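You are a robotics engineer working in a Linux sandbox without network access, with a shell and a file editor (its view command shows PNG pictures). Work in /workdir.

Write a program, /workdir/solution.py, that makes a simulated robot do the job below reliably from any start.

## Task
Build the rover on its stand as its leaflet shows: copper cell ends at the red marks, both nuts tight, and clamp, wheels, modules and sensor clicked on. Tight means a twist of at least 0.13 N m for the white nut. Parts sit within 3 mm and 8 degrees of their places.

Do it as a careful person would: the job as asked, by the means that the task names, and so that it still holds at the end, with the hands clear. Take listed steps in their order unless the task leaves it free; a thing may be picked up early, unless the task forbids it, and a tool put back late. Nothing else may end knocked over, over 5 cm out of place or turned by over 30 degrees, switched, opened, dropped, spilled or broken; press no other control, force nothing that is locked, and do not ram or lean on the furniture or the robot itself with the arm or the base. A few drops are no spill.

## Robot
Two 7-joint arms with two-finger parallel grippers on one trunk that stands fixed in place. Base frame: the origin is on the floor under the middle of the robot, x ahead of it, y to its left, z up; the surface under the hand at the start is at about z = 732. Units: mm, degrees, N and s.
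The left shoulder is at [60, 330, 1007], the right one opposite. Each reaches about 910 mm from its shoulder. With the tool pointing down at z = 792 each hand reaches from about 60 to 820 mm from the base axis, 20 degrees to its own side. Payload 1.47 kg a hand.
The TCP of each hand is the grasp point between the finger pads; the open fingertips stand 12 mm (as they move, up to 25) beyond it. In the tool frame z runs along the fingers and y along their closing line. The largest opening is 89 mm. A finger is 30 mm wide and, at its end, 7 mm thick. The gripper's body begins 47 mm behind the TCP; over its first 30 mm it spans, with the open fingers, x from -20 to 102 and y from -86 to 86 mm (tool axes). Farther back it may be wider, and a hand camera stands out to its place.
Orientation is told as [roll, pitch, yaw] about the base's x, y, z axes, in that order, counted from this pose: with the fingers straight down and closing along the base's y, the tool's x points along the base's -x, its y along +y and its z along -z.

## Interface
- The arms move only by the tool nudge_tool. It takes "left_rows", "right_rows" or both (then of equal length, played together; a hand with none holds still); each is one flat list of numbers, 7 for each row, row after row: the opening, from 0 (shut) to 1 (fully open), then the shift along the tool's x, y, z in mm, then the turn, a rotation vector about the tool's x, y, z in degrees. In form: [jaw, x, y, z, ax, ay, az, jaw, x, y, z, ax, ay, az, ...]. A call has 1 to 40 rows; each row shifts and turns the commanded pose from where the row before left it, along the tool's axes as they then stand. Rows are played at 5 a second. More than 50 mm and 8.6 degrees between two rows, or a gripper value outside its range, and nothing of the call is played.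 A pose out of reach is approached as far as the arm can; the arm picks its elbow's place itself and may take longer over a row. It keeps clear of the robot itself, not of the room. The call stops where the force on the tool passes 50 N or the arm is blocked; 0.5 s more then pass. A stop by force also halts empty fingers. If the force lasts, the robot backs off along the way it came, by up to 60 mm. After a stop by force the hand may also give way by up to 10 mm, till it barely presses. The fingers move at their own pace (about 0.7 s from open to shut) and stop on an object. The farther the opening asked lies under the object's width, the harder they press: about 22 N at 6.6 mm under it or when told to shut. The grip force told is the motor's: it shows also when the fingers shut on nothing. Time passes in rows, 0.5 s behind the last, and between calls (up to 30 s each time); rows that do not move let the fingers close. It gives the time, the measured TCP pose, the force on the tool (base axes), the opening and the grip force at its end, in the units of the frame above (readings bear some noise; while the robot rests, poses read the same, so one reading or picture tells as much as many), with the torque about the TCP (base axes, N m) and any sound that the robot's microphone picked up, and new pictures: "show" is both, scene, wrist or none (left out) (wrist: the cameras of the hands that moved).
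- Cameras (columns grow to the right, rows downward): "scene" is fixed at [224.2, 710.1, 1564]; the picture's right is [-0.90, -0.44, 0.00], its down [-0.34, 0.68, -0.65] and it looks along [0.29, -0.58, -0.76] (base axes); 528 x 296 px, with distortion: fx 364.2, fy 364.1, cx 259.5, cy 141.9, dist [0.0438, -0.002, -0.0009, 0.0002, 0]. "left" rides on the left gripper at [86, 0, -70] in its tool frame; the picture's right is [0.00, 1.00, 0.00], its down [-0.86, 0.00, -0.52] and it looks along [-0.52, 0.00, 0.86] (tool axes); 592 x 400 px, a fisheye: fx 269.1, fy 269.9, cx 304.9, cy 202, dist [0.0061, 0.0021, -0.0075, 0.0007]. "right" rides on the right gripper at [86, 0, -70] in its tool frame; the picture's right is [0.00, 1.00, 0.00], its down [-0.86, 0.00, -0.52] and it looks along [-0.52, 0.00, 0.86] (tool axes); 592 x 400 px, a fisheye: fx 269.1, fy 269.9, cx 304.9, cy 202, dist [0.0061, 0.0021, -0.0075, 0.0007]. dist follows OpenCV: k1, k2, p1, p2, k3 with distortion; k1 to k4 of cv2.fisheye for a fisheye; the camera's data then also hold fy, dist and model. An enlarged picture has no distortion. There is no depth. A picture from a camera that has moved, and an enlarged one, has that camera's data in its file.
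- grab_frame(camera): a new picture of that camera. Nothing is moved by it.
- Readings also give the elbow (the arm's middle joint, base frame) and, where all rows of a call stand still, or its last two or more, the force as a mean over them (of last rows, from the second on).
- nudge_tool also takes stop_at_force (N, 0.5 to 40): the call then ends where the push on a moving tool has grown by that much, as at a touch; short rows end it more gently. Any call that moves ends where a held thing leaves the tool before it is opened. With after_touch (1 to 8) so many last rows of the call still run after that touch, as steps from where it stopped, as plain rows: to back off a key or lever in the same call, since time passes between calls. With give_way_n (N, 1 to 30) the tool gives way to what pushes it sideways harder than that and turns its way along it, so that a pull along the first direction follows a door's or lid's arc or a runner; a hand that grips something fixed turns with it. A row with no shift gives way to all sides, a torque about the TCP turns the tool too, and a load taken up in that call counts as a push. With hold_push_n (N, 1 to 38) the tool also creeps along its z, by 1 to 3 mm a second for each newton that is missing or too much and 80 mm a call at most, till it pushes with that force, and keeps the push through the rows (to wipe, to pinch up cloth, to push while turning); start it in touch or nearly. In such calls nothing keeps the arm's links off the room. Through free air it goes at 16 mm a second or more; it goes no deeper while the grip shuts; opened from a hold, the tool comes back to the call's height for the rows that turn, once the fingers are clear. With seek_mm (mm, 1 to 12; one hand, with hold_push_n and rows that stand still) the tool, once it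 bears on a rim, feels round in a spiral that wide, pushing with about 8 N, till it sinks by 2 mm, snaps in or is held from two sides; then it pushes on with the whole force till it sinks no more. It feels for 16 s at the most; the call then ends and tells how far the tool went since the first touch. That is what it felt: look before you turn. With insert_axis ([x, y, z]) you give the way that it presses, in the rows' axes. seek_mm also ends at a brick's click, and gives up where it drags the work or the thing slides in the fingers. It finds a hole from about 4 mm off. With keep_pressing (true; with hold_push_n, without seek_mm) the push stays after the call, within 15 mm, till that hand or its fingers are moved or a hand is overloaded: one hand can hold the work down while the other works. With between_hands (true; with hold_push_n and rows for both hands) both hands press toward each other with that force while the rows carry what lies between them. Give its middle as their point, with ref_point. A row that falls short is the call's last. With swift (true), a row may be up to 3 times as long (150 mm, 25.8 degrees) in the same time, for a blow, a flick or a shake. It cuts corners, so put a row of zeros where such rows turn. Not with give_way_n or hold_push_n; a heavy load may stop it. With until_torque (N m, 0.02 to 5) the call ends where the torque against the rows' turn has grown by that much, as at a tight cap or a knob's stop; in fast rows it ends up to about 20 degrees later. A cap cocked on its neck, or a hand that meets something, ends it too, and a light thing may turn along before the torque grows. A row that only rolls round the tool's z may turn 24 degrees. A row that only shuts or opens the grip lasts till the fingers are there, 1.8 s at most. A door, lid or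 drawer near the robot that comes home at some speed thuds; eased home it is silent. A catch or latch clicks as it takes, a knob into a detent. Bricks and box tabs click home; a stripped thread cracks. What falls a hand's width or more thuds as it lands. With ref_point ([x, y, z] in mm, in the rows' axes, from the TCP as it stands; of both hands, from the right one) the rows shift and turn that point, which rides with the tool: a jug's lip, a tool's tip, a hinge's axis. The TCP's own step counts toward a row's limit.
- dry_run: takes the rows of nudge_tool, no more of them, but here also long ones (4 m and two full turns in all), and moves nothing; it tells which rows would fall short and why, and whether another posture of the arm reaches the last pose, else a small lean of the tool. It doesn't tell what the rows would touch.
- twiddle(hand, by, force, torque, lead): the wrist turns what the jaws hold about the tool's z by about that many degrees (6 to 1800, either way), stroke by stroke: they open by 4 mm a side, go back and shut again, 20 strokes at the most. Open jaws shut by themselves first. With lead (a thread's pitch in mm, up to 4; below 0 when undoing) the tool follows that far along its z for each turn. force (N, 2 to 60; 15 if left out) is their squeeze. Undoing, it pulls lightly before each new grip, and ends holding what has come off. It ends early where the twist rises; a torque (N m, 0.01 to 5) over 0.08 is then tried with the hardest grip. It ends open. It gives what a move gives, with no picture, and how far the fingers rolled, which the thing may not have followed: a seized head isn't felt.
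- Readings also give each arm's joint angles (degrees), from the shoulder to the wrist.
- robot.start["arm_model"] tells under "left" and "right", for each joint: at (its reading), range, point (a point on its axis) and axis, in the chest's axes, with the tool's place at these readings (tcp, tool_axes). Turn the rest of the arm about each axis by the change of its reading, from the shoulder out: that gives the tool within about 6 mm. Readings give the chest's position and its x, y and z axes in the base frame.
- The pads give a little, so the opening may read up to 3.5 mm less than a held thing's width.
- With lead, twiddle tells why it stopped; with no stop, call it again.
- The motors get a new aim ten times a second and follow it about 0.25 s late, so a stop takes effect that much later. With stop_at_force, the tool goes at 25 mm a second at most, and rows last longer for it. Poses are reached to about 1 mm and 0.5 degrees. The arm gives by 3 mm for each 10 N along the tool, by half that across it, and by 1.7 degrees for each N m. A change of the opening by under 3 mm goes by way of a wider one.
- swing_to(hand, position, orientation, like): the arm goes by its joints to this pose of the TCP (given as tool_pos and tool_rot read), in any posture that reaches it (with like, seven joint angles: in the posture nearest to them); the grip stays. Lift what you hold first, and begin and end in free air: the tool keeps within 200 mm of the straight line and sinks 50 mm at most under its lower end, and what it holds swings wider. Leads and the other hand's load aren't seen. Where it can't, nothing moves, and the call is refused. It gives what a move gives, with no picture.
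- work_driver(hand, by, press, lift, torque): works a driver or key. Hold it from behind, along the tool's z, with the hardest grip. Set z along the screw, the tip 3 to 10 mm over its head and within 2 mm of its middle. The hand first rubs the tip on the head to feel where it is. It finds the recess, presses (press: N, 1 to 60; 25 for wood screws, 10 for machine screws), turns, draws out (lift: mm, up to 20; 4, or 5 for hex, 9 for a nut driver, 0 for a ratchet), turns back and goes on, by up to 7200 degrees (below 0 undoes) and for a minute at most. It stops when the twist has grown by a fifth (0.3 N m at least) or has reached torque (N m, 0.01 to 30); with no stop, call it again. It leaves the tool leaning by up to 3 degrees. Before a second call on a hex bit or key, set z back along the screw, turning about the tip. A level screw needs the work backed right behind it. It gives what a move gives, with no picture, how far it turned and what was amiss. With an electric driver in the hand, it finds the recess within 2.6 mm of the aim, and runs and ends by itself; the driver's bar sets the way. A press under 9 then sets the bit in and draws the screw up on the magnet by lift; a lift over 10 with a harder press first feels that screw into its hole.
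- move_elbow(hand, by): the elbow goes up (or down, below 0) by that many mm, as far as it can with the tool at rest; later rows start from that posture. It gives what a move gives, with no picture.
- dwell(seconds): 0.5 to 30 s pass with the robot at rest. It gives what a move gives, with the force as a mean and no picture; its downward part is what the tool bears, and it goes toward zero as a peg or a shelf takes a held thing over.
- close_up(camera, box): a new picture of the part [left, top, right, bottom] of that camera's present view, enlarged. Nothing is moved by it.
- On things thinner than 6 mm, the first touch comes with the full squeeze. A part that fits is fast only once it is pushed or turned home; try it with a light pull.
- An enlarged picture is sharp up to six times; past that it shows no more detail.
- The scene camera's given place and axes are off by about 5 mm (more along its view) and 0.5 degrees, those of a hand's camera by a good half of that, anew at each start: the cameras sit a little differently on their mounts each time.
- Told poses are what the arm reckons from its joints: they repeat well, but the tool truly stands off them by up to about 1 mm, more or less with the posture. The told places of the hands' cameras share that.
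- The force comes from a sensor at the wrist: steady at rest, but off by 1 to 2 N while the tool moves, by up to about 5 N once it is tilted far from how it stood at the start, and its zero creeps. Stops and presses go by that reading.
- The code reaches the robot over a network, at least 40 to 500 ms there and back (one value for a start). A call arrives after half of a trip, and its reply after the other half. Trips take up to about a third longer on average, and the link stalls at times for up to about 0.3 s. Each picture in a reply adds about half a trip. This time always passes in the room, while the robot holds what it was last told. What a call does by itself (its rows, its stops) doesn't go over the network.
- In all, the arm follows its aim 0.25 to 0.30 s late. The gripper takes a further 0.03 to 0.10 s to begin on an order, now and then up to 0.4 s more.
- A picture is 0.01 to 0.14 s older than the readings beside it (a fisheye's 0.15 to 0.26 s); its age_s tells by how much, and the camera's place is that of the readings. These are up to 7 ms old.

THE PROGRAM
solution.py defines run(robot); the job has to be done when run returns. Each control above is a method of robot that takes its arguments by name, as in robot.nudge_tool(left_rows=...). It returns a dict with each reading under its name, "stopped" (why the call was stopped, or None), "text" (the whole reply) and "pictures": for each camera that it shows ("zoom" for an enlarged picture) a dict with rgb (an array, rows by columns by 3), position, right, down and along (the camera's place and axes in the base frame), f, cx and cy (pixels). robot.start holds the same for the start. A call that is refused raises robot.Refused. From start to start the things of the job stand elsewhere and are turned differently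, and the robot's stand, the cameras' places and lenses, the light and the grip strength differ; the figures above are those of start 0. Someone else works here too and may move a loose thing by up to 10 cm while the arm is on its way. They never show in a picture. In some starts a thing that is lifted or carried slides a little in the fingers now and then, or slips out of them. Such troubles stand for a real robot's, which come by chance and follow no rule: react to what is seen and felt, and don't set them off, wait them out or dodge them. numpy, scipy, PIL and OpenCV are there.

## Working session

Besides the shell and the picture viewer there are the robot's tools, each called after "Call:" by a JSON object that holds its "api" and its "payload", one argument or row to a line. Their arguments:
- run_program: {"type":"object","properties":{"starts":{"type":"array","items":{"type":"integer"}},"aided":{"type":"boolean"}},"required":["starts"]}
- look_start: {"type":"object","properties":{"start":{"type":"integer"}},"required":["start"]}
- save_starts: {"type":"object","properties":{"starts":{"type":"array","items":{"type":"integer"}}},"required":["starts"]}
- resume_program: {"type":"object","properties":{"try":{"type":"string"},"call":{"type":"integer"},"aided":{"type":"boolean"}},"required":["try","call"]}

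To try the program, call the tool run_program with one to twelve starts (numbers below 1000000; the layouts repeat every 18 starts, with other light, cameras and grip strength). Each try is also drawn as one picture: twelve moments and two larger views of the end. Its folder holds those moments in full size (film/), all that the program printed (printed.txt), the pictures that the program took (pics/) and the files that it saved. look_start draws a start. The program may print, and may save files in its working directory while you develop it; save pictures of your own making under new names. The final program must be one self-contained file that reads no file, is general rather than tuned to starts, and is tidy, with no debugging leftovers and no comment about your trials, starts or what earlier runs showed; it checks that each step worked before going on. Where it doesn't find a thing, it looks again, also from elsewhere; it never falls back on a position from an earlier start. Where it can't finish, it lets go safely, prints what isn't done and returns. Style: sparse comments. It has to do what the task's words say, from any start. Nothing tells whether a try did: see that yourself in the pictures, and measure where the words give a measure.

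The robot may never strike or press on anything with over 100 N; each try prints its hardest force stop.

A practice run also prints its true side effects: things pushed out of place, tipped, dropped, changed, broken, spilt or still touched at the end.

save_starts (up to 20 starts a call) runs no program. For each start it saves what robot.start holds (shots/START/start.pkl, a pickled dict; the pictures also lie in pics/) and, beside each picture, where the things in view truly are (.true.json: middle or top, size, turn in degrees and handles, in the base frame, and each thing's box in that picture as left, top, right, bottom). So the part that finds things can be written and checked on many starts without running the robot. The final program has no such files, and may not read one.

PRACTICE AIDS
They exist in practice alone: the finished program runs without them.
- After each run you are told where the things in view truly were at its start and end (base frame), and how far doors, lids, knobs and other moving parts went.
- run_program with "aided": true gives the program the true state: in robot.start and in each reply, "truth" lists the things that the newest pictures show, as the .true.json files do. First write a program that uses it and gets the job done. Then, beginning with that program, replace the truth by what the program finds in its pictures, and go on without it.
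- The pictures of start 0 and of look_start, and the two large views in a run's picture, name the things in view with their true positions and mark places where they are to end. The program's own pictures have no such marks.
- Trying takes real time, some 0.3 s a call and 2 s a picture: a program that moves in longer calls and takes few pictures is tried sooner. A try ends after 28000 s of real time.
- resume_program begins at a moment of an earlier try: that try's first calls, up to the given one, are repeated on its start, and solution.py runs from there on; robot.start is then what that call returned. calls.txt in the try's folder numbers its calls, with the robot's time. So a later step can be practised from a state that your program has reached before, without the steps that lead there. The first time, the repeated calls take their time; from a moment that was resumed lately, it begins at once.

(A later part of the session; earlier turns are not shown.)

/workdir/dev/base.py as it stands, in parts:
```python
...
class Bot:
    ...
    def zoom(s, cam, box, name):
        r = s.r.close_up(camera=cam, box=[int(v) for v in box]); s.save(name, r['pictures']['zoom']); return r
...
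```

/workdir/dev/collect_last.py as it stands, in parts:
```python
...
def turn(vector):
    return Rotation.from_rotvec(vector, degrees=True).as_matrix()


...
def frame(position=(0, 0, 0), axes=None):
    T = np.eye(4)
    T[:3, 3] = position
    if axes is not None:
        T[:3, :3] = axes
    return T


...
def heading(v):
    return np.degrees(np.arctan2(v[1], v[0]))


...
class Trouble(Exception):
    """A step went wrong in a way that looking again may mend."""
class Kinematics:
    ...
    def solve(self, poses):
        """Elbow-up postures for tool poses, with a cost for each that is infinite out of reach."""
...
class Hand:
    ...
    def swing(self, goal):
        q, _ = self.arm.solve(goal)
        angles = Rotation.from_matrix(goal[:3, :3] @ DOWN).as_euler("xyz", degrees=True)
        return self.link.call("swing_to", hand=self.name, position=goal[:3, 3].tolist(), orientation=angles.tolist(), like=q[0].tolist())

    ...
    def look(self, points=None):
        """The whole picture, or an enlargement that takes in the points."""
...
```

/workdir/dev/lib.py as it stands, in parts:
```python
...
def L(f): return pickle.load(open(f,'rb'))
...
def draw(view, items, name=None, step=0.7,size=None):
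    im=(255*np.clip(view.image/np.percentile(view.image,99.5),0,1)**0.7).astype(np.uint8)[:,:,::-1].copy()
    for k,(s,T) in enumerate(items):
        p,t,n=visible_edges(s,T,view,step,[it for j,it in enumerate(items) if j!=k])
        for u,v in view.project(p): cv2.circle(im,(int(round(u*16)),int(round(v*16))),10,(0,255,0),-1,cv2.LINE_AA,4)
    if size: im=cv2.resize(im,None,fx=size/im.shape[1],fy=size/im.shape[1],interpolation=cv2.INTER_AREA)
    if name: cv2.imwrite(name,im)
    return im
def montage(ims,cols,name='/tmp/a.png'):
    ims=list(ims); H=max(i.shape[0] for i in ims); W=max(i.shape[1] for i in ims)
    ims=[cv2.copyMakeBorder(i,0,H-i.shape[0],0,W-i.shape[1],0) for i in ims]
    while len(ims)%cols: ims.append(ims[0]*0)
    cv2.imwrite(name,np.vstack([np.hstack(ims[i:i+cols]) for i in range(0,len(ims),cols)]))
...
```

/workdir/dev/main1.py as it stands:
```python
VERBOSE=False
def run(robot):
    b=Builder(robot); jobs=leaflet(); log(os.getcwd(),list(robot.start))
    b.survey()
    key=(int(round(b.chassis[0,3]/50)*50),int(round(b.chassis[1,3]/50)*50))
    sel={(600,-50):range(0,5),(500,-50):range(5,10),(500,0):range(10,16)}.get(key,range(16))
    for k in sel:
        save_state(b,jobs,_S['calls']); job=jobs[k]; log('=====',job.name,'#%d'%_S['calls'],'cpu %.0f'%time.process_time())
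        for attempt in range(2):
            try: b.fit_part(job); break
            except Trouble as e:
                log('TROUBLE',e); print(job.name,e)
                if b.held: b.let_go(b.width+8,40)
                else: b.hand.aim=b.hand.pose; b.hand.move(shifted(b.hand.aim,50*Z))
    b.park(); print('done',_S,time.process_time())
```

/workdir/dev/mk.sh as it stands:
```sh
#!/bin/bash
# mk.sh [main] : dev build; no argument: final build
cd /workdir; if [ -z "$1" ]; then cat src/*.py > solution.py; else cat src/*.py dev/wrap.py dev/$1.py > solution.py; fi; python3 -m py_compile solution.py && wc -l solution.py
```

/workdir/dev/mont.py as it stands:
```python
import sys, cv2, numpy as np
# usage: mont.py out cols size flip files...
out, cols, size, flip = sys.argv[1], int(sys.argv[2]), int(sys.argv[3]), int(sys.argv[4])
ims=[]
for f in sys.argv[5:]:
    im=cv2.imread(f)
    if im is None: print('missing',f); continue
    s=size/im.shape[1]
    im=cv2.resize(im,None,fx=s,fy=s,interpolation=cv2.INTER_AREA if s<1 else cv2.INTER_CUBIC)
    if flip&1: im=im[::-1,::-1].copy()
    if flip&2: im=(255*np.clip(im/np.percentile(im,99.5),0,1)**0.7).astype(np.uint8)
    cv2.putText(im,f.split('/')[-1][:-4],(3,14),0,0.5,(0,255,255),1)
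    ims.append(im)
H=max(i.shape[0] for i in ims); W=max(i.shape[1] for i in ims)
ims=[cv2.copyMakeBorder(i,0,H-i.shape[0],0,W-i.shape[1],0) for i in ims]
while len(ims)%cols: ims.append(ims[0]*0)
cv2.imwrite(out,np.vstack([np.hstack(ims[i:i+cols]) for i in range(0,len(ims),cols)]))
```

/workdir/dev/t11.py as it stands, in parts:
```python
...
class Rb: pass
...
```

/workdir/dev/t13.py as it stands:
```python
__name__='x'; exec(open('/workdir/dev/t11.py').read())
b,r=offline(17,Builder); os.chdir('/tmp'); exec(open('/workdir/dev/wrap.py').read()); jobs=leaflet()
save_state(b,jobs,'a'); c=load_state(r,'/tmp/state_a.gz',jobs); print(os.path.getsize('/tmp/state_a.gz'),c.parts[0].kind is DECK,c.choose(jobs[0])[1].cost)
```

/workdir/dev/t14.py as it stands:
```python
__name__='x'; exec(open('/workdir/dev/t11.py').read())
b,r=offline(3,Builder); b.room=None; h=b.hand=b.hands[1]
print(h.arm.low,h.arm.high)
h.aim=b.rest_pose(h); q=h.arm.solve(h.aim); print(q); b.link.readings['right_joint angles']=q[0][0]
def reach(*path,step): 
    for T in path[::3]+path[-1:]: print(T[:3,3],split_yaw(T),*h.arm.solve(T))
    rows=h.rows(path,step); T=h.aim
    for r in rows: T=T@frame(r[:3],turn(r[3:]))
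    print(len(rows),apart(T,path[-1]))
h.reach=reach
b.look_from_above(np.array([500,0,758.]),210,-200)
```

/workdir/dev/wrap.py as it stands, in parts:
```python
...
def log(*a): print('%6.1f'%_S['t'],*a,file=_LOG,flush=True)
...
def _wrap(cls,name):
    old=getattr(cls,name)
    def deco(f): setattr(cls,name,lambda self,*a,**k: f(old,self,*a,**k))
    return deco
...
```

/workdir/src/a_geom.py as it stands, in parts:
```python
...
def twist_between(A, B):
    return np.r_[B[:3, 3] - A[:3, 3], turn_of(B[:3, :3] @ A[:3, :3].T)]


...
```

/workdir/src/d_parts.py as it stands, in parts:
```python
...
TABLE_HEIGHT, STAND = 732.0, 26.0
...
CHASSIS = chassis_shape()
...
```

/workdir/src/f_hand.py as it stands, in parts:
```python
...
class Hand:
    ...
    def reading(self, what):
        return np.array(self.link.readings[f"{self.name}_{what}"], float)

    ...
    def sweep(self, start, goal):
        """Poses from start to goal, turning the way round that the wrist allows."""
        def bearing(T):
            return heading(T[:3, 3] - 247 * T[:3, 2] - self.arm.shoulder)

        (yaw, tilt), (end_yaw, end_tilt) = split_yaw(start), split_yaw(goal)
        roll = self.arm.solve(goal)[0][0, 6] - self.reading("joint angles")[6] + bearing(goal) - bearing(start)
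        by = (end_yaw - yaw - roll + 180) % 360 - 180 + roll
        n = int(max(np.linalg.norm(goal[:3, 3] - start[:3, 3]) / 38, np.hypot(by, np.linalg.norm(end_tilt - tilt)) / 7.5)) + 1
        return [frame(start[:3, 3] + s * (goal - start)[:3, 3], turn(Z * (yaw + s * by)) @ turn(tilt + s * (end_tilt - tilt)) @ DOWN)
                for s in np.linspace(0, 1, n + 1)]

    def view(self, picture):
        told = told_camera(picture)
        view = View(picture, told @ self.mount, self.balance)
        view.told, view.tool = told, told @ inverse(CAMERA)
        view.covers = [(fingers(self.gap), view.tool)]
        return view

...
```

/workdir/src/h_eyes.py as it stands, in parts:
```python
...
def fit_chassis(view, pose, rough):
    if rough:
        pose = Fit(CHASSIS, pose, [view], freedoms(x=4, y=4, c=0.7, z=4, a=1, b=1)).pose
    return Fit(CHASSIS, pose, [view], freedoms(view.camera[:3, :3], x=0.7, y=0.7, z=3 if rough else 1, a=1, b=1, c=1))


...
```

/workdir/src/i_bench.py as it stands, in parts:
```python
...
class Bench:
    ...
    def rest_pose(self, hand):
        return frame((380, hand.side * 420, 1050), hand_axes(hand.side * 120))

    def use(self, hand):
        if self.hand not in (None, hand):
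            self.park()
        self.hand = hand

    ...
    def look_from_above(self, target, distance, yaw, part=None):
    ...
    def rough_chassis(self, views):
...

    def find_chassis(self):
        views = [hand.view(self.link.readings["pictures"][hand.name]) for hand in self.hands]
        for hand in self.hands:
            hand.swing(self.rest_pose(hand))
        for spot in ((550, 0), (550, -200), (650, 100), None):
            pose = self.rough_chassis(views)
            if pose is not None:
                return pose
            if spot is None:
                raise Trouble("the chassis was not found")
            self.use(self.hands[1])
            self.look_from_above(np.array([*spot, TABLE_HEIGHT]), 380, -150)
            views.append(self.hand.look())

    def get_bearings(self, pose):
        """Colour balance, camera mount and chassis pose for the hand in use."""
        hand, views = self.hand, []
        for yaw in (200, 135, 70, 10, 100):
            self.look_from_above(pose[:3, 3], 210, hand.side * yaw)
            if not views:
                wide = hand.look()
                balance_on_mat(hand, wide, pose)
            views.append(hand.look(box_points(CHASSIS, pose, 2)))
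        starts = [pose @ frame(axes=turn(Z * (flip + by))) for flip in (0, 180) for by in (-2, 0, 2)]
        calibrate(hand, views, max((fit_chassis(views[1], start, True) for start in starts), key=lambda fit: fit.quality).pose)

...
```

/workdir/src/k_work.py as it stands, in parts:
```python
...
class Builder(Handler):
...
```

View /workdir/runs/008_start3/film.png

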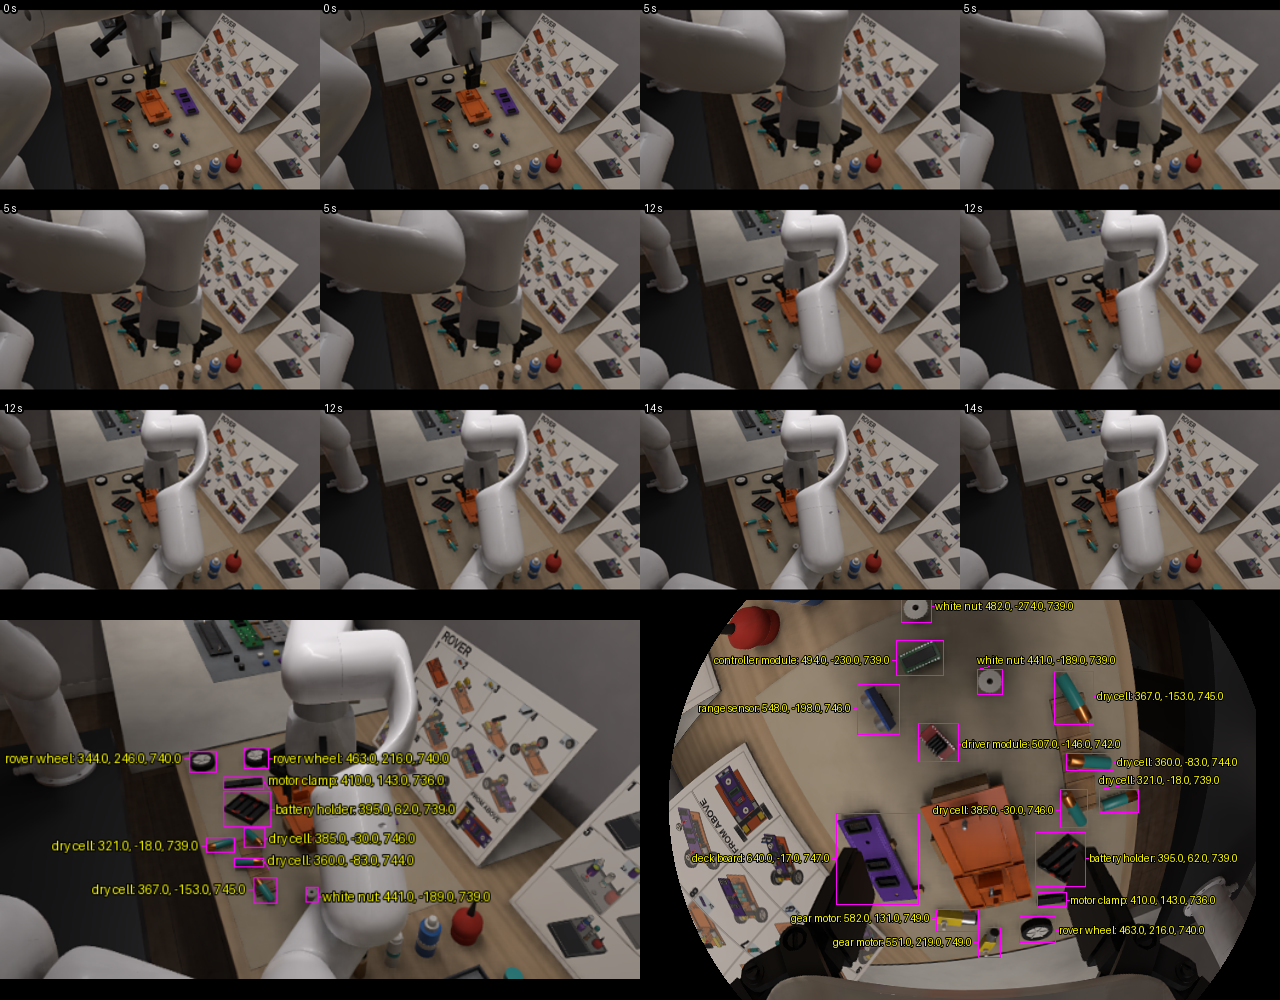

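```bash
cd /workdir; python3 - <<'EOF'
p='/workdir/src/f_hand.py'; s=open(p).read()
s=s.replace('roll = self.arm.solve(goal)[0][0, 6] - self.reading("joint angles")[6] + bearing','roll = self.reading("joint angles")[6] - self.arm.solve(goal)[0][0, 6] + bearing')
open(p,'w').write(s)
p='/workdir/dev/wrap.py'; s=open(p).read()
s+='''@_wrap(Hand,'reach')
def _(old,self,*path,**k):
    try: return old(self,*path,**k)
    except Trouble:
        log('REACH',twist_between(self.pose,path[-1]),path[-1][:3,3],self.reading('joint angles'),self.arm.solve(path[-1]),self.link.readings['text'][-300:]); raise
def run(robot):
    try: main(robot)
    except Exception: log(traceback.format_exc()); print('CRASH',traceback.format_exc()[-300:])
'''
open(p,'w').write(s)
EOF
sed -i 's/^def run(robot)/def main(robot)/; s/; log(os.getcwd(),list(robot.start))//' dev/main1.py; dev/mk.sh main1; python3 dev/t14.py | tail -3
```

```text
1714 solution.py
[510.71 -39.57 881.58] (np.float64(166.1538461538462), array([ 0.,  0., -0.])) [[ 32.79  17.63  -0.02 108.95   0.    53.42  46.64]] [0.]
[521.6   -7.86 867.55] (np.float64(160.00000000000003), array([ 0.,  0., -0.])) [[ 34.91  23.47  -0.01 102.85   0.    53.68  54.91]] [0.]
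15 (np.float64(3.552713678800501e-15), np.float64(1.5793849112595732e-14))
```

Call:
{"api": "run_program", "payload": {
  "starts": [8,17,3]
}}

```text
start 8: the program ran to its end; ended at 57 s after 25 calls; force stops 0; side effects: none; picture: runs/009_start8/film.png
truly, at the start (base frame, mm): gear motor middle [724.0, 160.0, 749.0], turned -177.0 degrees; gear motor middle [704.0, 211.0, 749.0], turned 9.0 degrees; battery holder middle [457.0, -5.0, 739.0], turned -30.0 degrees; dry cell middle [471.0, -77.0, 744.0], turned -90.0 degrees; dry cell middle [423.0, -102.0, 739.0], turned 114.0 degrees; dry cell middle [471.0, -153.0, 744.0], turned -90.0 degrees; dry cell middle [471.0, -193.0, 744.0], turned -90.0 degrees; deck board middle [742.0, 44.0, 744.0], turned -96.0 degrees; motor clamp middle [644.0, 102.0, 736.0], turned -173.0 degrees; rover wheel middle [473.0, 176.0, 740.0], turned -97.0 degrees; rover wheel middle [570.0, 193.0, 740.0], turned 136.0 degrees; white nut middle [542.0, -248.0, 739.0], turned 39.0 degrees; white nut middle [454.0, -253.0, 739.0], turned -43.0 degrees; driver module middle [643.0, -191.0, 742.0], turned 74.0 degrees; controller module middle [658.0, -263.0, 739.0], turned -145.0 degrees; range sensor middle [708.0, -199.0, 746.0], turned -20.0 degrees
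truly, at the end (base frame, mm): gear motor middle [724.0, 160.0, 749.0], turned -177.0 degrees; gear motor middle [704.0, 211.0, 749.0], turned 9.0 degrees; battery holder middle [457.0, -5.0, 739.0], turned -30.0 degrees; dry cell middle [471.0, -77.0, 744.0], turned -90.0 degrees; dry cell middle [423.0, -102.0, 739.0], turned 114.0 degrees; dry cell middle [471.0, -153.0, 744.0], turned -90.0 degrees; dry cell middle [471.0, -193.0, 744.0], turned -90.0 degrees; deck board middle [742.0, 44.0, 744.0], turned -96.0 degrees; motor clamp middle [644.0, 102.0, 736.0], turned -173.0 degrees; rover wheel middle [473.0, 176.0, 740.0], turned -97.0 degrees; rover wheel middle [570.0, 193.0, 740.0], turned 136.0 degrees; white nut middle [542.0, -248.0, 739.0], turned 39.0 degrees; white nut middle [454.0, -253.0, 739.0], turned -43.0 degrees; driver module middle [643.0, -191.0, 742.0], turned 74.0 degrees; controller module middle [658.0, -263.0, 739.0], turned -145.0 degrees; range sensor middle [708.0, -199.0, 746.0], turned -20.0 degrees
CRASH     ~^^^^^^^^^^^^^^^^^
  File "solution.py", line 1694, in _
    try: return old(self,*path,**k)
                ~~~^^^^^^^^^^^^^^^^
  File "solution.py", line 794, in reach
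    raise Trouble(f"the {self.name} hand did not arrive ({stopped})")
<run_path>.Trouble: the left hand did not arrive (None)

start 17: the program ran to its end; ended at 22 s after 13 calls; force stops 0; side effects: none; picture: runs/009_start17/film.png
truly, at the start (base frame, mm): gear motor middle [600.0, 69.0, 749.0], turned 37.0 degrees; gear motor middle [574.0, 148.0, 749.0], turned -73.0 degrees; battery holder middle [348.0, 27.0, 739.0], turned -83.0 degrees; dry cell middle [391.0, -56.0, 743.0], turned 131.0 degrees; dry cell middle [309.0, -173.0, 739.0], turned -46.0 degrees; dry cell middle [371.0, -153.0, 744.0], turned -90.0 degrees; dry cell middle [371.0, -193.0, 744.0], turned -90.0 degrees; deck board middle [616.0, -150.0, 743.0], turned -80.0 degrees; motor clamp middle [455.0, 109.0, 736.0], turned 109.0 degrees; rover wheel middle [398.0, 190.0, 740.0], turned 150.0 degrees; rover wheel middle [500.0, 178.0, 740.0], turned 5.0 degrees; white nut middle [343.0, -312.0, 739.0], turned 151.0 degrees; white nut middle [488.0, -294.0, 739.0], turned -101.0 degrees; driver module middle [431.0, -216.0, 742.0], turned 91.0 degrees; controller module middle [576.0, -274.0, 739.0], turned -1.0 degrees; range sensor middle [487.0, -213.0, 746.0], turned -80.0 degrees
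truly, at the end (base frame, mm): gear motor middle [600.0, 69.0, 749.0], turned 37.0 degrees; gear motor middle [574.0, 148.0, 749.0], turned -73.0 degrees; battery holder middle [348.0, 27.0, 739.0], turned -83.0 degrees; dry cell middle [391.0, -56.0, 743.0], turned 131.0 degrees; dry cell middle [309.0, -173.0, 739.0], turned -46.0 degrees; dry cell middle [371.0, -153.0, 744.0], turned -90.0 degrees; dry cell middle [371.0, -193.0, 744.0], turned -90.0 degrees; deck board middle [616.0, -150.0, 743.0], turned -80.0 degrees; motor clamp middle [455.0, 109.0, 736.0], turned 109.0 degrees; rover wheel middle [398.0, 190.0, 740.0], turned 150.0 degrees; rover wheel middle [500.0, 178.0, 740.0], turned 5.0 degrees; white nut middle [343.0, -312.0, 739.0], turned 151.0 degrees; white nut middle [488.0, -294.0, 739.0], turned -101.0 degrees; driver module middle [431.0, -216.0, 742.0], turned 91.0 degrees; controller module middle [576.0, -274.0, 739.0], turned -1.0 degrees; range sensor middle [487.0, -213.0, 746.0], turned -80.0 degrees
CRASH ~~~~^^^^^^^^^^^^^^^^^^^^^^^^^^^^^^^^^^^^^^^^^^^^^^^^^^^^^^^^^^^^^^^^^^^^^^^^^^^^^^^^^^^^^^^^^^^^^^^^^^^^^^^^^^^^^^
  File "solution.py", line 947, in calibrate
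    raise Trouble(f"the {hand.name} camera did not make out the chassis")
<run_path>.Trouble: the right camera did not make out the chassis

start 3: the program ran to its end; ended at 48 s after 25 calls; force stops 0; side effects: none; picture: runs/009_start3/film.png
truly, at the start (base frame, mm): gear motor middle [551.0, 219.0, 749.0], turned -123.0 degrees; gear motor middle [582.0, 131.0, 749.0], turned 154.0 degrees; battery holder middle [395.0, 62.0, 739.0], turned 124.0 degrees; dry cell middle [321.0, -18.0, 739.0], turned 92.0 degrees; dry cell middle [385.0, -30.0, 746.0], turned -160.0 degrees; dry cell middle [360.0, -83.0, 744.0], turned -109.0 degrees; dry cell middle [367.0, -153.0, 745.0], turned 17.0 degrees; deck board middle [640.0, -17.0, 747.0], turned -96.0 degrees; motor clamp middle [410.0, 143.0, 736.0], turned -101.0 degrees; rover wheel middle [344.0, 246.0, 740.0], turned -19.0 degrees; rover wheel middle [463.0, 216.0, 740.0], turned -129.0 degrees; white nut middle [441.0, -189.0, 739.0], turned 87.0 degrees; white nut middle [482.0, -274.0, 739.0], turned -117.0 degrees; driver module middle [507.0, -146.0, 742.0], turned -157.0 degrees; controller module middle [494.0, -230.0, 739.0], turned 94.0 degrees; range sensor middle [548.0, -198.0, 746.0], turned 8.0 degrees
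truly, at the end (base frame, mm): gear motor middle [551.0, 219.0, 749.0], turned -123.0 degrees; gear motor middle [582.0, 131.0, 749.0], turned 154.0 degrees; battery holder middle [395.0, 62.0, 739.0], turned 124.0 degrees; dry cell middle [321.0, -18.0, 739.0], turned 92.0 degrees; dry cell middle [385.0, -30.0, 746.0], turned -160.0 degrees; dry cell middle [360.0, -83.0, 744.0], turned -109.0 degrees; dry cell middle [367.0, -153.0, 745.0], turned 17.0 degrees; deck board middle [640.0, -17.0, 747.0], turned -96.0 degrees; motor clamp middle [410.0, 143.0, 736.0], turned -101.0 degrees; rover wheel middle [344.0, 246.0, 740.0], turned -19.0 degrees; rover wheel middle [463.0, 216.0, 740.0], turned -129.0 degrees; white nut middle [441.0, -189.0, 739.0], turned 87.0 degrees; white nut middle [482.0, -274.0, 739.0], turned -117.0 degrees; driver module middle [507.0, -146.0, 742.0], turned -157.0 degrees; controller module middle [494.0, -230.0, 739.0], turned 94.0 degrees; range sensor middle [548.0, -198.0, 746.0], turned 8.0 degrees
CRASH     ~^^^^^^^^^^^^^^^^^
  File "solution.py", line 1694, in _
    try: return old(self,*path,**k)
                ~~~^^^^^^^^^^^^^^^^
  File "solution.py", line 794, in reach
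    raise Trouble(f"the {self.name} hand did not arrive ({stopped})")
<run_path>.Trouble: the left hand did not arrive (None)
```

```bash
cd /workdir; for s in 8 3; do grep -v "^  File\|^    " runs/009_start$s/log.txt | cut -c1-700 | grep -A8 "bearings\|REACH" | head -14; tr '\n' ';' < runs/009_start$s/calls.txt; echo; done; ls runs/009_start17/pics; cat runs/009_start17/pics/*zoom.json | head -40 | tr -d '\n ' | cut -c1-600; python3 dev/mont.py /tmp/a.png 3 400 - runs/009_start17/pics/*zoom*.png runs/009_start17/pics/*right.png
```

```text
  26.9 bearings right mount [ 0.17  1.52  2.31  0.07 -0.03 -0.03] chassis [600.77 -50.15 755.9 ] [  0.08   0.1  -90.05] [1.01 1.   0.96]
  56.8 REACH [  82.57 -157.29  -61.85   -0.06    0.15  -95.2 ] [622.37 -42.29 865.45] [ 146.9  -89.5  -66.   101.3  -84.5  113.5 -175.4] (array([[33.52, 47.51,  0.01, 64.1 , -0.01, 68.39, 53.51]]), array([0.])) er_gap: 88.7
right_grasp_force: 0.2
right_joint angles: [-30.3, -29.4, 11.2, 130.2, 5.9, 78.7, -81.8]
right_elbow: [-20.0, -270.9, 1288.1]
left joints allow a turn about the tool's z of: [0.0, -350.0]
chest position: [-0.0, 0.1, 1007.2]
chest axes: [[1.0, 0.0, 0.0], [0.0, 1.0, 0.0], [0.0, 0.0, 1.0]]
  56.8 Traceback (most recent call last):
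<run_path>.Trouble: the left hand did not arrive (None)
1 2.4 s swing_to;2 5.3 s swing_to;3 9.6 s nudge_tool;4 10.0 s grab_frame;5 10.6 s close_up;6 14.2 s nudge_tool;7 14.6 s close_up;8 18.1 s nudge_tool;9 18.5 s close_up;10 22.1 s nudge_tool;11 22.6 s close_up;12 26.9 s nudge_tool;13 27.3 s close_up;14 32.7 s nudge_tool;15 33.1 s grab_frame;16 35.8 s nudge_tool;17 36.2 s grab_frame;18 39.0 s nudge_tool;19 39.4 s grab_frame;20 42.2 s nudge_tool;21 42.6 s grab_frame;22 44.1 s nudge_tool;23 48.0 s nudge_tool;24 55.6 s nudge_tool;25 56.8 s nudge_tool;
  22.3 bearings right mount [-0.4   1.3   2.33 -0.07  0.19  0.12] chassis [501.47   0.43 758.47] [ -0.03  -0.03 -90.15] [1.04 1.   0.98]
  47.6 REACH [  44.97 -129.41  -56.78    0.      0.    -87.6 ] [523.07   8.29 868.02] [ 147.2 -106.5  -53.4  115.6  -90.6  129.7 -175.3] (array([[ 34.79,  23.67,   0.01, 102.48,  -0.  ,  53.86,  54.77]]), array([0.])) r_gap: 88.9
right_grasp_force: 0.1
right_joint angles: [-29.9, -29.4, 11.1, 130.0, 5.5, 78.9, -81.3]
right_elbow: [-21.1, -271.9, 1288.1]
left joints allow a turn about the tool's z of: [0.0, -350.0]
chest position: [-0.0, -0.1, 1006.9]
chest axes: [[1.0, 0.0, 0.0], [0.0, 1.0, 0.0], [0.0, 0.0, 1.0]]
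  47.6 Traceback (most recent call last):
<run_path>.Trouble: the left hand did not arrive (None)
1 2.3 s swing_to;2 5.0 s swing_to;3 9.0 s nudge_tool;4 9.0 s grab_frame;5 9.1 s close_up;6 12.2 s nudge_tool;7 12.3 s close_up;8 15.4 s nudge_tool;9 15.5 s close_up;10 18.6 s nudge_tool;11 18.6 s close_up;12 22.3 s nudge_tool;13 22.4 s close_up;14 27.3 s nudge_tool;15 27.4 s grab_frame;16 29.6 s nudge_tool;17 29.7 s grab_frame;18 32.2 s nudge_tool;19 32.3 s grab_frame;20 34.4 s nudge_tool;21 34.4 s grab_frame;22 35.5 s nudge_tool;23 38.9 s nudge_tool;24 46.0 s nudge_tool;25 47.6 s nudge_tool;
000_left.json
000_left.png
000_right.json
000_right.png
000_scene.json
000_scene.png
005_right.json
005_right.png
006_zoom.json
006_zoom.png
009_zoom.json
009_zoom.png
011_zoom.json
011_zoom.png
014_zoom.json
014_zoom.png
016_zoom.json
016_zoom.png
{"position":[603.8,-109.2,936.5],"right":[-0.3423,-0.9396,0.0044],"down":[-0.8022,0.2947,0.5191],"along":[-0.489,0.1742,-0.8547],"f":445.7,"cx":307.2,"cy":294.6,"age_s":0.201}{"position":[577.5,4.8,937.0],"right":[0.7081,-0.7061,0.0006],"down":[-0.6051,-0.6063,0.5159],"along":[-0.3639,-0.3658,-0.8566],"f":463.4,"cx":325.8,"cy":318.3,"age_s":0.206}{"position":[462.9,30.1,936.8],"right":[0.9395,0.3426,0.0055],"down":[0.2905,-0.8049,0.5175],"along":[0.1817,-0.4846,-0.8557],"f":494.4,"cx":241.8,"cy":325.8,"age_s":0.197}{"position":[392.9,-53.2,936.3],"right":[0.1736,0.9848,-0.0012],"down":[0.8414,Traceback (most recent call last):
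  File "/workdir/dev/mont.py", line 3, in <module>
    out, cols, size, flip = sys.argv[1], int(sys.argv[2]), int(sys.argv[3]), int(sys.argv[4])
                                                                             ~~~^^^^^^^^^^^^^
ValueError: invalid literal for int() with base 10: '-'
```

View /tmp/a.png

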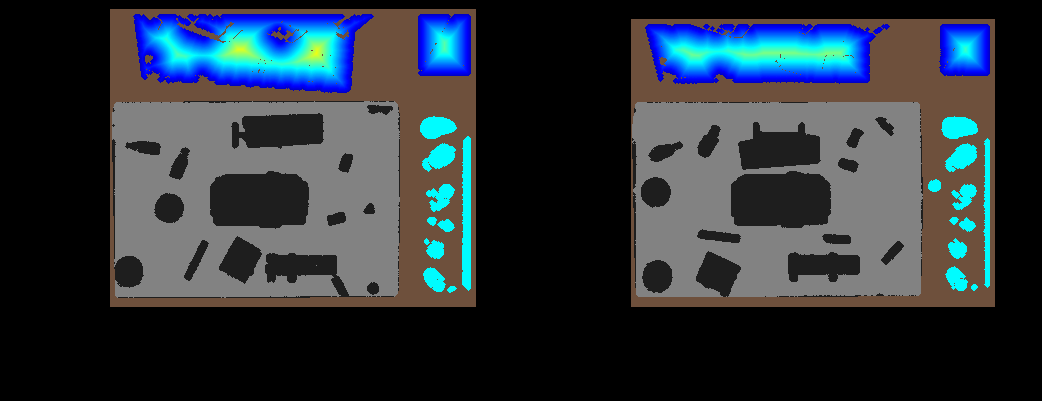

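```bash
cd /workdir; python3 - <<'EOF'
p='/workdir/src/f_hand.py'; s=open(p).read()
s=s.replace('''        roll = self.reading("joint angles")[6] - self.arm.solve(goal)[0][0, 6] + bearing(goal) - bearing(start)
''','''        wrist = (self.arm.solve(goal)[0][0, 6] - self.reading("joint angles")[6]) * (self.arm.axes[6] @ self.arm.tool[:3, 2])
        roll = bearing(goal) - bearing(start) - wrist
''')
open(p,'w').write(s)
EOF
cat > dev/t15.py <<'EOF'
__name__='x'; exec(open('/workdir/dev/t11.py').read())
import json
def pic(path):
    d=json.load(open(path+'.json')); d['rgb']=cv2.imread(path+'.png')[:,:,::-1]; return d
r=Rb(); r.start=L('shots/17/start.pkl'); b=Builder(r)
print([h.arm.axes[6]@h.arm.tool[:3,2] for h in b.hands])
pose=b.rough_chassis([h.view(r.start['pictures'][h.name]) for h in b.hands]); print(pose[:3,3],heading(pose[:3,0]))
h=b.hands[1]; h.balance=B[17,'right']; vs=[h.view(pic(f[:-4])) for f in sorted(glob.glob('runs/009_start17/pics/*zoom.png'))]
for flip in (0,180):
  for by in (-2,0,2):
    f=fit_chassis(vs[1],pose@frame(axes=turn(Z*(flip+by))),True); print(flip,by,f.quality,f.pose[:3,3],heading(f.pose[:3,0]))
montage([draw(v,[(CHASSIS,pose)],size=330) for v in vs],3)
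EOF
python3 dev/t15.py
```

```text
[np.float64(-1.0000009649996888), np.float64(1.000000499999955)]
[500. -72. 758.] 89.99999999999999
0 -2 0.16600308404177314 [501.74 -74.26 758.48] 88.05385155144964
0 0 0.22973068861239998 [500.11 -71.12 756.62] 90.00382141099568
0 2 0.22088831074308324 [499.16 -74.77 753.89] 91.12338026453592
180 -2 0.22609595752748438 [500.43 -74.11 756.  ] -91.27250882595173
180 0 0.3551253522140937 [499.6  -70.6  754.93] -89.98475608687016
180 2 0.3480872446198708 [499.93 -69.63 755.69] -89.80479483547134
```

View /tmp/a.png

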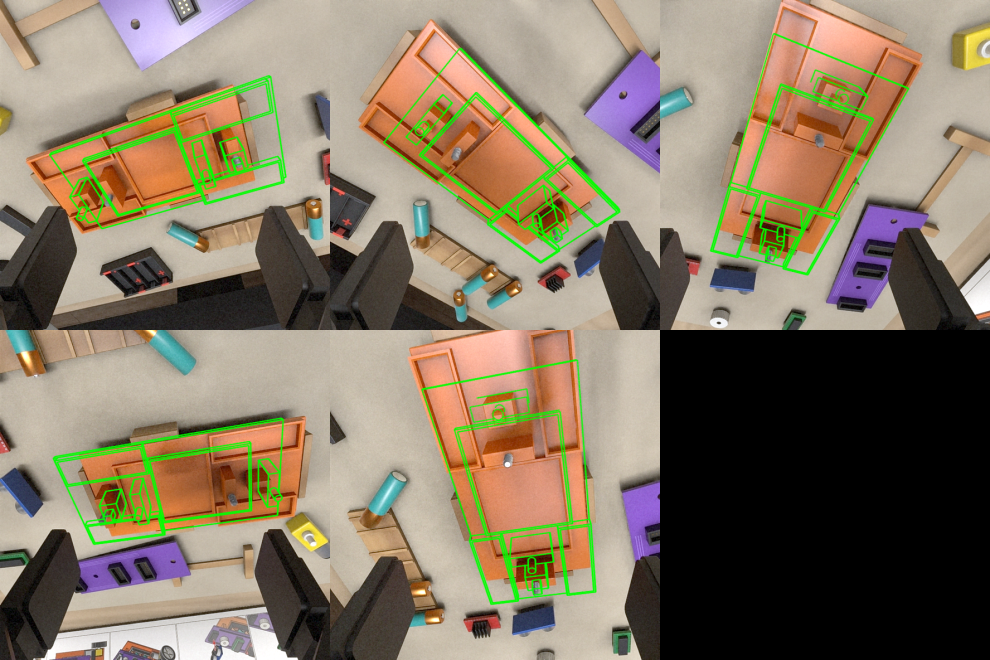

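```bash
cd /workdir; python3 - <<'EOF'
p='/workdir/src/i_bench.py'; s=open(p).read()
a=s.index("    def find_chassis(self):"); b=s.index("    def get_bearings")
s=s[:a]+'''    def find_chassis(self):
        guess = self.rough_chassis([hand.view(self.link.readings["pictures"][hand.name]) for hand in self.hands])
        for hand in self.hands:
            hand.swing(self.rest_pose(hand))
        self.use(self.hands[1])
        spots = [(550, 0), (550, -200), (650, 100), (400, 100)]
        for _ in range(7):
            spot = spots.pop(0) if guess is None and spots else None if guess is None else guess[:2, 3]
            if spot is None:
                break
            self.look_from_above(np.array([*spot, TABLE_HEIGHT + STAND]), 380 if guess is None else 270, -170)
            guess = self.rough_chassis([self.hand.look()])
            if guess is not None and np.linalg.norm(guess[:2, 3] - spot) < 45:
                return guess
        raise Trouble("the chassis was not found")

'''+s[b:]
s=s.replace('''        for _ in range(7):
            spot = spots.pop(0) if guess is None and spots else None if guess is None else guess[:2, 3]
            if spot is None:
                break
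''','''        for attempt in range(7):
            spot = spots[attempt % 4] if guess is None else guess[:2, 3]
''')
open(p,'w').write(s)
EOF
dev/mk.sh main1
```

```text
1715 solution.py
```

Call:
{"api": "run_program", "payload": {
  "starts": [8,17,3]
}}

```text
start 8: the program ran to its end; ended at 434 s after 195 calls; force stops 0; side effects: none; picture: runs/010_start8/film.png
truly, at the start (base frame, mm): gear motor middle [724.0, 160.0, 749.0], turned -177.0 degrees; gear motor middle [704.0, 211.0, 749.0], turned 9.0 degrees; battery holder middle [457.0, -5.0, 739.0], turned -30.0 degrees; dry cell middle [471.0, -77.0, 744.0], turned -90.0 degrees; dry cell middle [423.0, -102.0, 739.0], turned 114.0 degrees; dry cell middle [471.0, -153.0, 744.0], turned -90.0 degrees; dry cell middle [471.0, -193.0, 744.0], turned -90.0 degrees; deck board middle [742.0, 44.0, 744.0], turned -96.0 degrees; motor clamp middle [644.0, 102.0, 736.0], turned -173.0 degrees; rover wheel middle [473.0, 176.0, 740.0], turned -97.0 degrees; rover wheel middle [570.0, 193.0, 740.0], turned 136.0 degrees; white nut middle [542.0, -248.0, 739.0], turned 39.0 degrees; white nut middle [454.0, -253.0, 739.0], turned -43.0 degrees; driver module middle [643.0, -191.0, 742.0], turned 74.0 degrees; controller module middle [658.0, -263.0, 739.0], turned -145.0 degrees; range sensor middle [708.0, -199.0, 746.0], turned -20.0 degrees
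truly, at the end (base frame, mm): gear motor middle [643.0, 0.0, 770.0], turned -89.0 degrees; gear motor middle [559.0, -2.0, 771.0], turned -89.0 degrees; battery holder middle [457.0, -5.0, 739.0], turned -30.0 degrees; dry cell middle [471.0, -77.0, 744.0], turned -90.0 degrees; dry cell middle [423.0, -102.0, 739.0], turned 114.0 degrees; dry cell middle [471.0, -153.0, 744.0], turned -90.0 degrees; dry cell middle [471.0, -193.0, 744.0], turned -90.0 degrees; deck board middle [742.0, 44.0, 744.0], turned -96.0 degrees; motor clamp middle [594.0, 16.0, 788.0], turned -96.0 degrees; rover wheel middle [532.0, 22.0, 760.0], turned -91.0 degrees; rover wheel middle [657.0, 20.0, 765.0], turned 101.0 degrees; white nut middle [542.0, -248.0, 739.0], turned 39.0 degrees; white nut middle [454.0, -253.0, 739.0], turned -43.0 degrees; driver module middle [643.0, -191.0, 742.0], turned 74.0 degrees; controller module middle [658.0, -263.0, 739.0], turned -145.0 degrees; range sensor middle [708.0, -199.0, 746.0], turned -20.0 degrees
right wheel the wheel sits askew in the fingers
right wheel the wheel is not where it was
done {'t': 433.7, 'n': 36, 'calls': 195, 'pics': 0} 26.249111045

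start 17: the program ran to its end; ended at 268 s after 151 calls; force stops 0; side effects: none; picture: runs/010_start17/film.png
truly, at the start (base frame, mm): gear motor middle [600.0, 69.0, 749.0], turned 37.0 degrees; gear motor middle [574.0, 148.0, 749.0], turned -73.0 degrees; battery holder middle [348.0, 27.0, 739.0], turned -83.0 degrees; dry cell middle [391.0, -56.0, 743.0], turned 131.0 degrees; dry cell middle [309.0, -173.0, 739.0], turned -46.0 degrees; dry cell middle [371.0, -153.0, 744.0], turned -90.0 degrees; dry cell middle [371.0, -193.0, 744.0], turned -90.0 degrees; deck board middle [616.0, -150.0, 743.0], turned -80.0 degrees; motor clamp middle [455.0, 109.0, 736.0], turned 109.0 degrees; rover wheel middle [398.0, 190.0, 740.0], turned 150.0 degrees; rover wheel middle [500.0, 178.0, 740.0], turned 5.0 degrees; white nut middle [343.0, -312.0, 739.0], turned 151.0 degrees; white nut middle [488.0, -294.0, 739.0], turned -101.0 degrees; driver module middle [431.0, -216.0, 742.0], turned 91.0 degrees; controller module middle [576.0, -274.0, 739.0], turned -1.0 degrees; range sensor middle [487.0, -213.0, 746.0], turned -80.0 degrees
truly, at the end (base frame, mm): gear motor middle [600.0, 69.0, 749.0], turned 37.0 degrees; gear motor middle [574.0, 148.0, 749.0], turned -73.0 degrees; battery holder middle [500.0, -74.0, 765.0], turned 90.0 degrees; dry cell middle [501.0, -48.0, 769.0], turned -90.0 degrees; dry cell middle [499.0, -100.0, 772.0], turned 89.0 degrees; dry cell middle [500.0, -82.0, 769.0], turned -90.0 degrees; dry cell middle [500.0, -65.0, 769.0], turned 90.0 degrees; deck board middle [616.0, -150.0, 743.0], turned -80.0 degrees; motor clamp middle [455.0, 109.0, 736.0], turned 109.0 degrees; rover wheel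 middle [398.0, 190.0, 740.0], turned 150.0 degrees; rover wheel middle [500.0, 178.0, 740.0], turned 5.0 degrees; white nut middle [343.0, -312.0, 739.0], turned 151.0 degrees; white nut middle [488.0, -294.0, 739.0], turned -101.0 degrees; driver module middle [431.0, -216.0, 742.0], turned 91.0 degrees; controller module middle [576.0, -274.0, 739.0], turned -1.0 degrees; range sensor middle [487.0, -213.0, 746.0], turned -80.0 degrees
done {'t': 267.8, 'n': 28, 'calls': 151, 'pics': 0} 16.798785686

start 3: the program ran to its end; ended at 460 s after 159 calls; force stops 0; side effects: none; picture: runs/010_start3/film.png
truly, at the start (base frame, mm): gear motor middle [551.0, 219.0, 749.0], turned -123.0 degrees; gear motor middle [582.0, 131.0, 749.0], turned 154.0 degrees; battery holder middle [395.0, 62.0, 739.0], turned 124.0 degrees; dry cell middle [321.0, -18.0, 739.0], turned 92.0 degrees; dry cell middle [385.0, -30.0, 746.0], turned -160.0 degrees; dry cell middle [360.0, -83.0, 744.0], turned -109.0 degrees; dry cell middle [367.0, -153.0, 745.0], turned 17.0 degrees; deck board middle [640.0, -17.0, 747.0], turned -96.0 degrees; motor clamp middle [410.0, 143.0, 736.0], turned -101.0 degrees; rover wheel middle [344.0, 246.0, 740.0], turned -19.0 degrees; rover wheel middle [463.0, 216.0, 740.0], turned -129.0 degrees; white nut middle [441.0, -189.0, 739.0], turned 87.0 degrees; white nut middle [482.0, -274.0, 739.0], turned -117.0 degrees; driver module middle [507.0, -146.0, 742.0], turned -157.0 degrees; controller module middle [494.0, -230.0, 739.0], turned 94.0 degrees; range sensor middle [548.0, -198.0, 746.0], turned 8.0 degrees
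truly, at the end (base frame, mm): gear motor middle [551.0, 219.0, 749.0], turned -123.0 degrees; gear motor middle [582.0, 131.0, 749.0], turned 154.0 degrees; battery holder middle [395.0, 62.0, 739.0], turned 124.0 degrees; dry cell middle [321.0, -18.0, 739.0], turned 92.0 degrees; dry cell middle [385.0, -30.0, 746.0], turned -160.0 degrees; dry cell middle [360.0, -83.0, 744.0], turned -109.0 degrees; dry cell middle [367.0, -153.0, 745.0], turned 17.0 degrees; deck board middle [502.0, -36.0, 787.0], turned -90.0 degrees; motor clamp middle [410.0, 143.0, 736.0], turned -101.0 degrees; rover wheel middle [463.0, 216.0, 740.0], turned -129.0 degrees; white nut middle [501.0, 28.0, 792.0], turned 121.0 degrees; white nut middle [519.0, -192.0, 739.0], turned -91.0 degrees; driver module middle [502.0, -6.0, 797.0], turned -90.0 degrees; controller module middle [502.0, -40.0, 793.0], turned -91.0 degrees; range sensor middle [548.0, -198.0, 746.0], turned 8.0 degrees; key brush middle [458.0, -345.0, 768.0], turned -90.0 degrees
front nut the right hand did not arrive (stopped in row 14 (right hand): the held thing left the tool; the commanded pose is now the measured one)
front nut the nut is not where it was
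sensor the sensor cannot be taken where it lies
sensor the sensor cannot be taken where it lies
done {'t': 460.1, 'n': 26, 'calls': 159, 'pics': 0} 39.848442745
```

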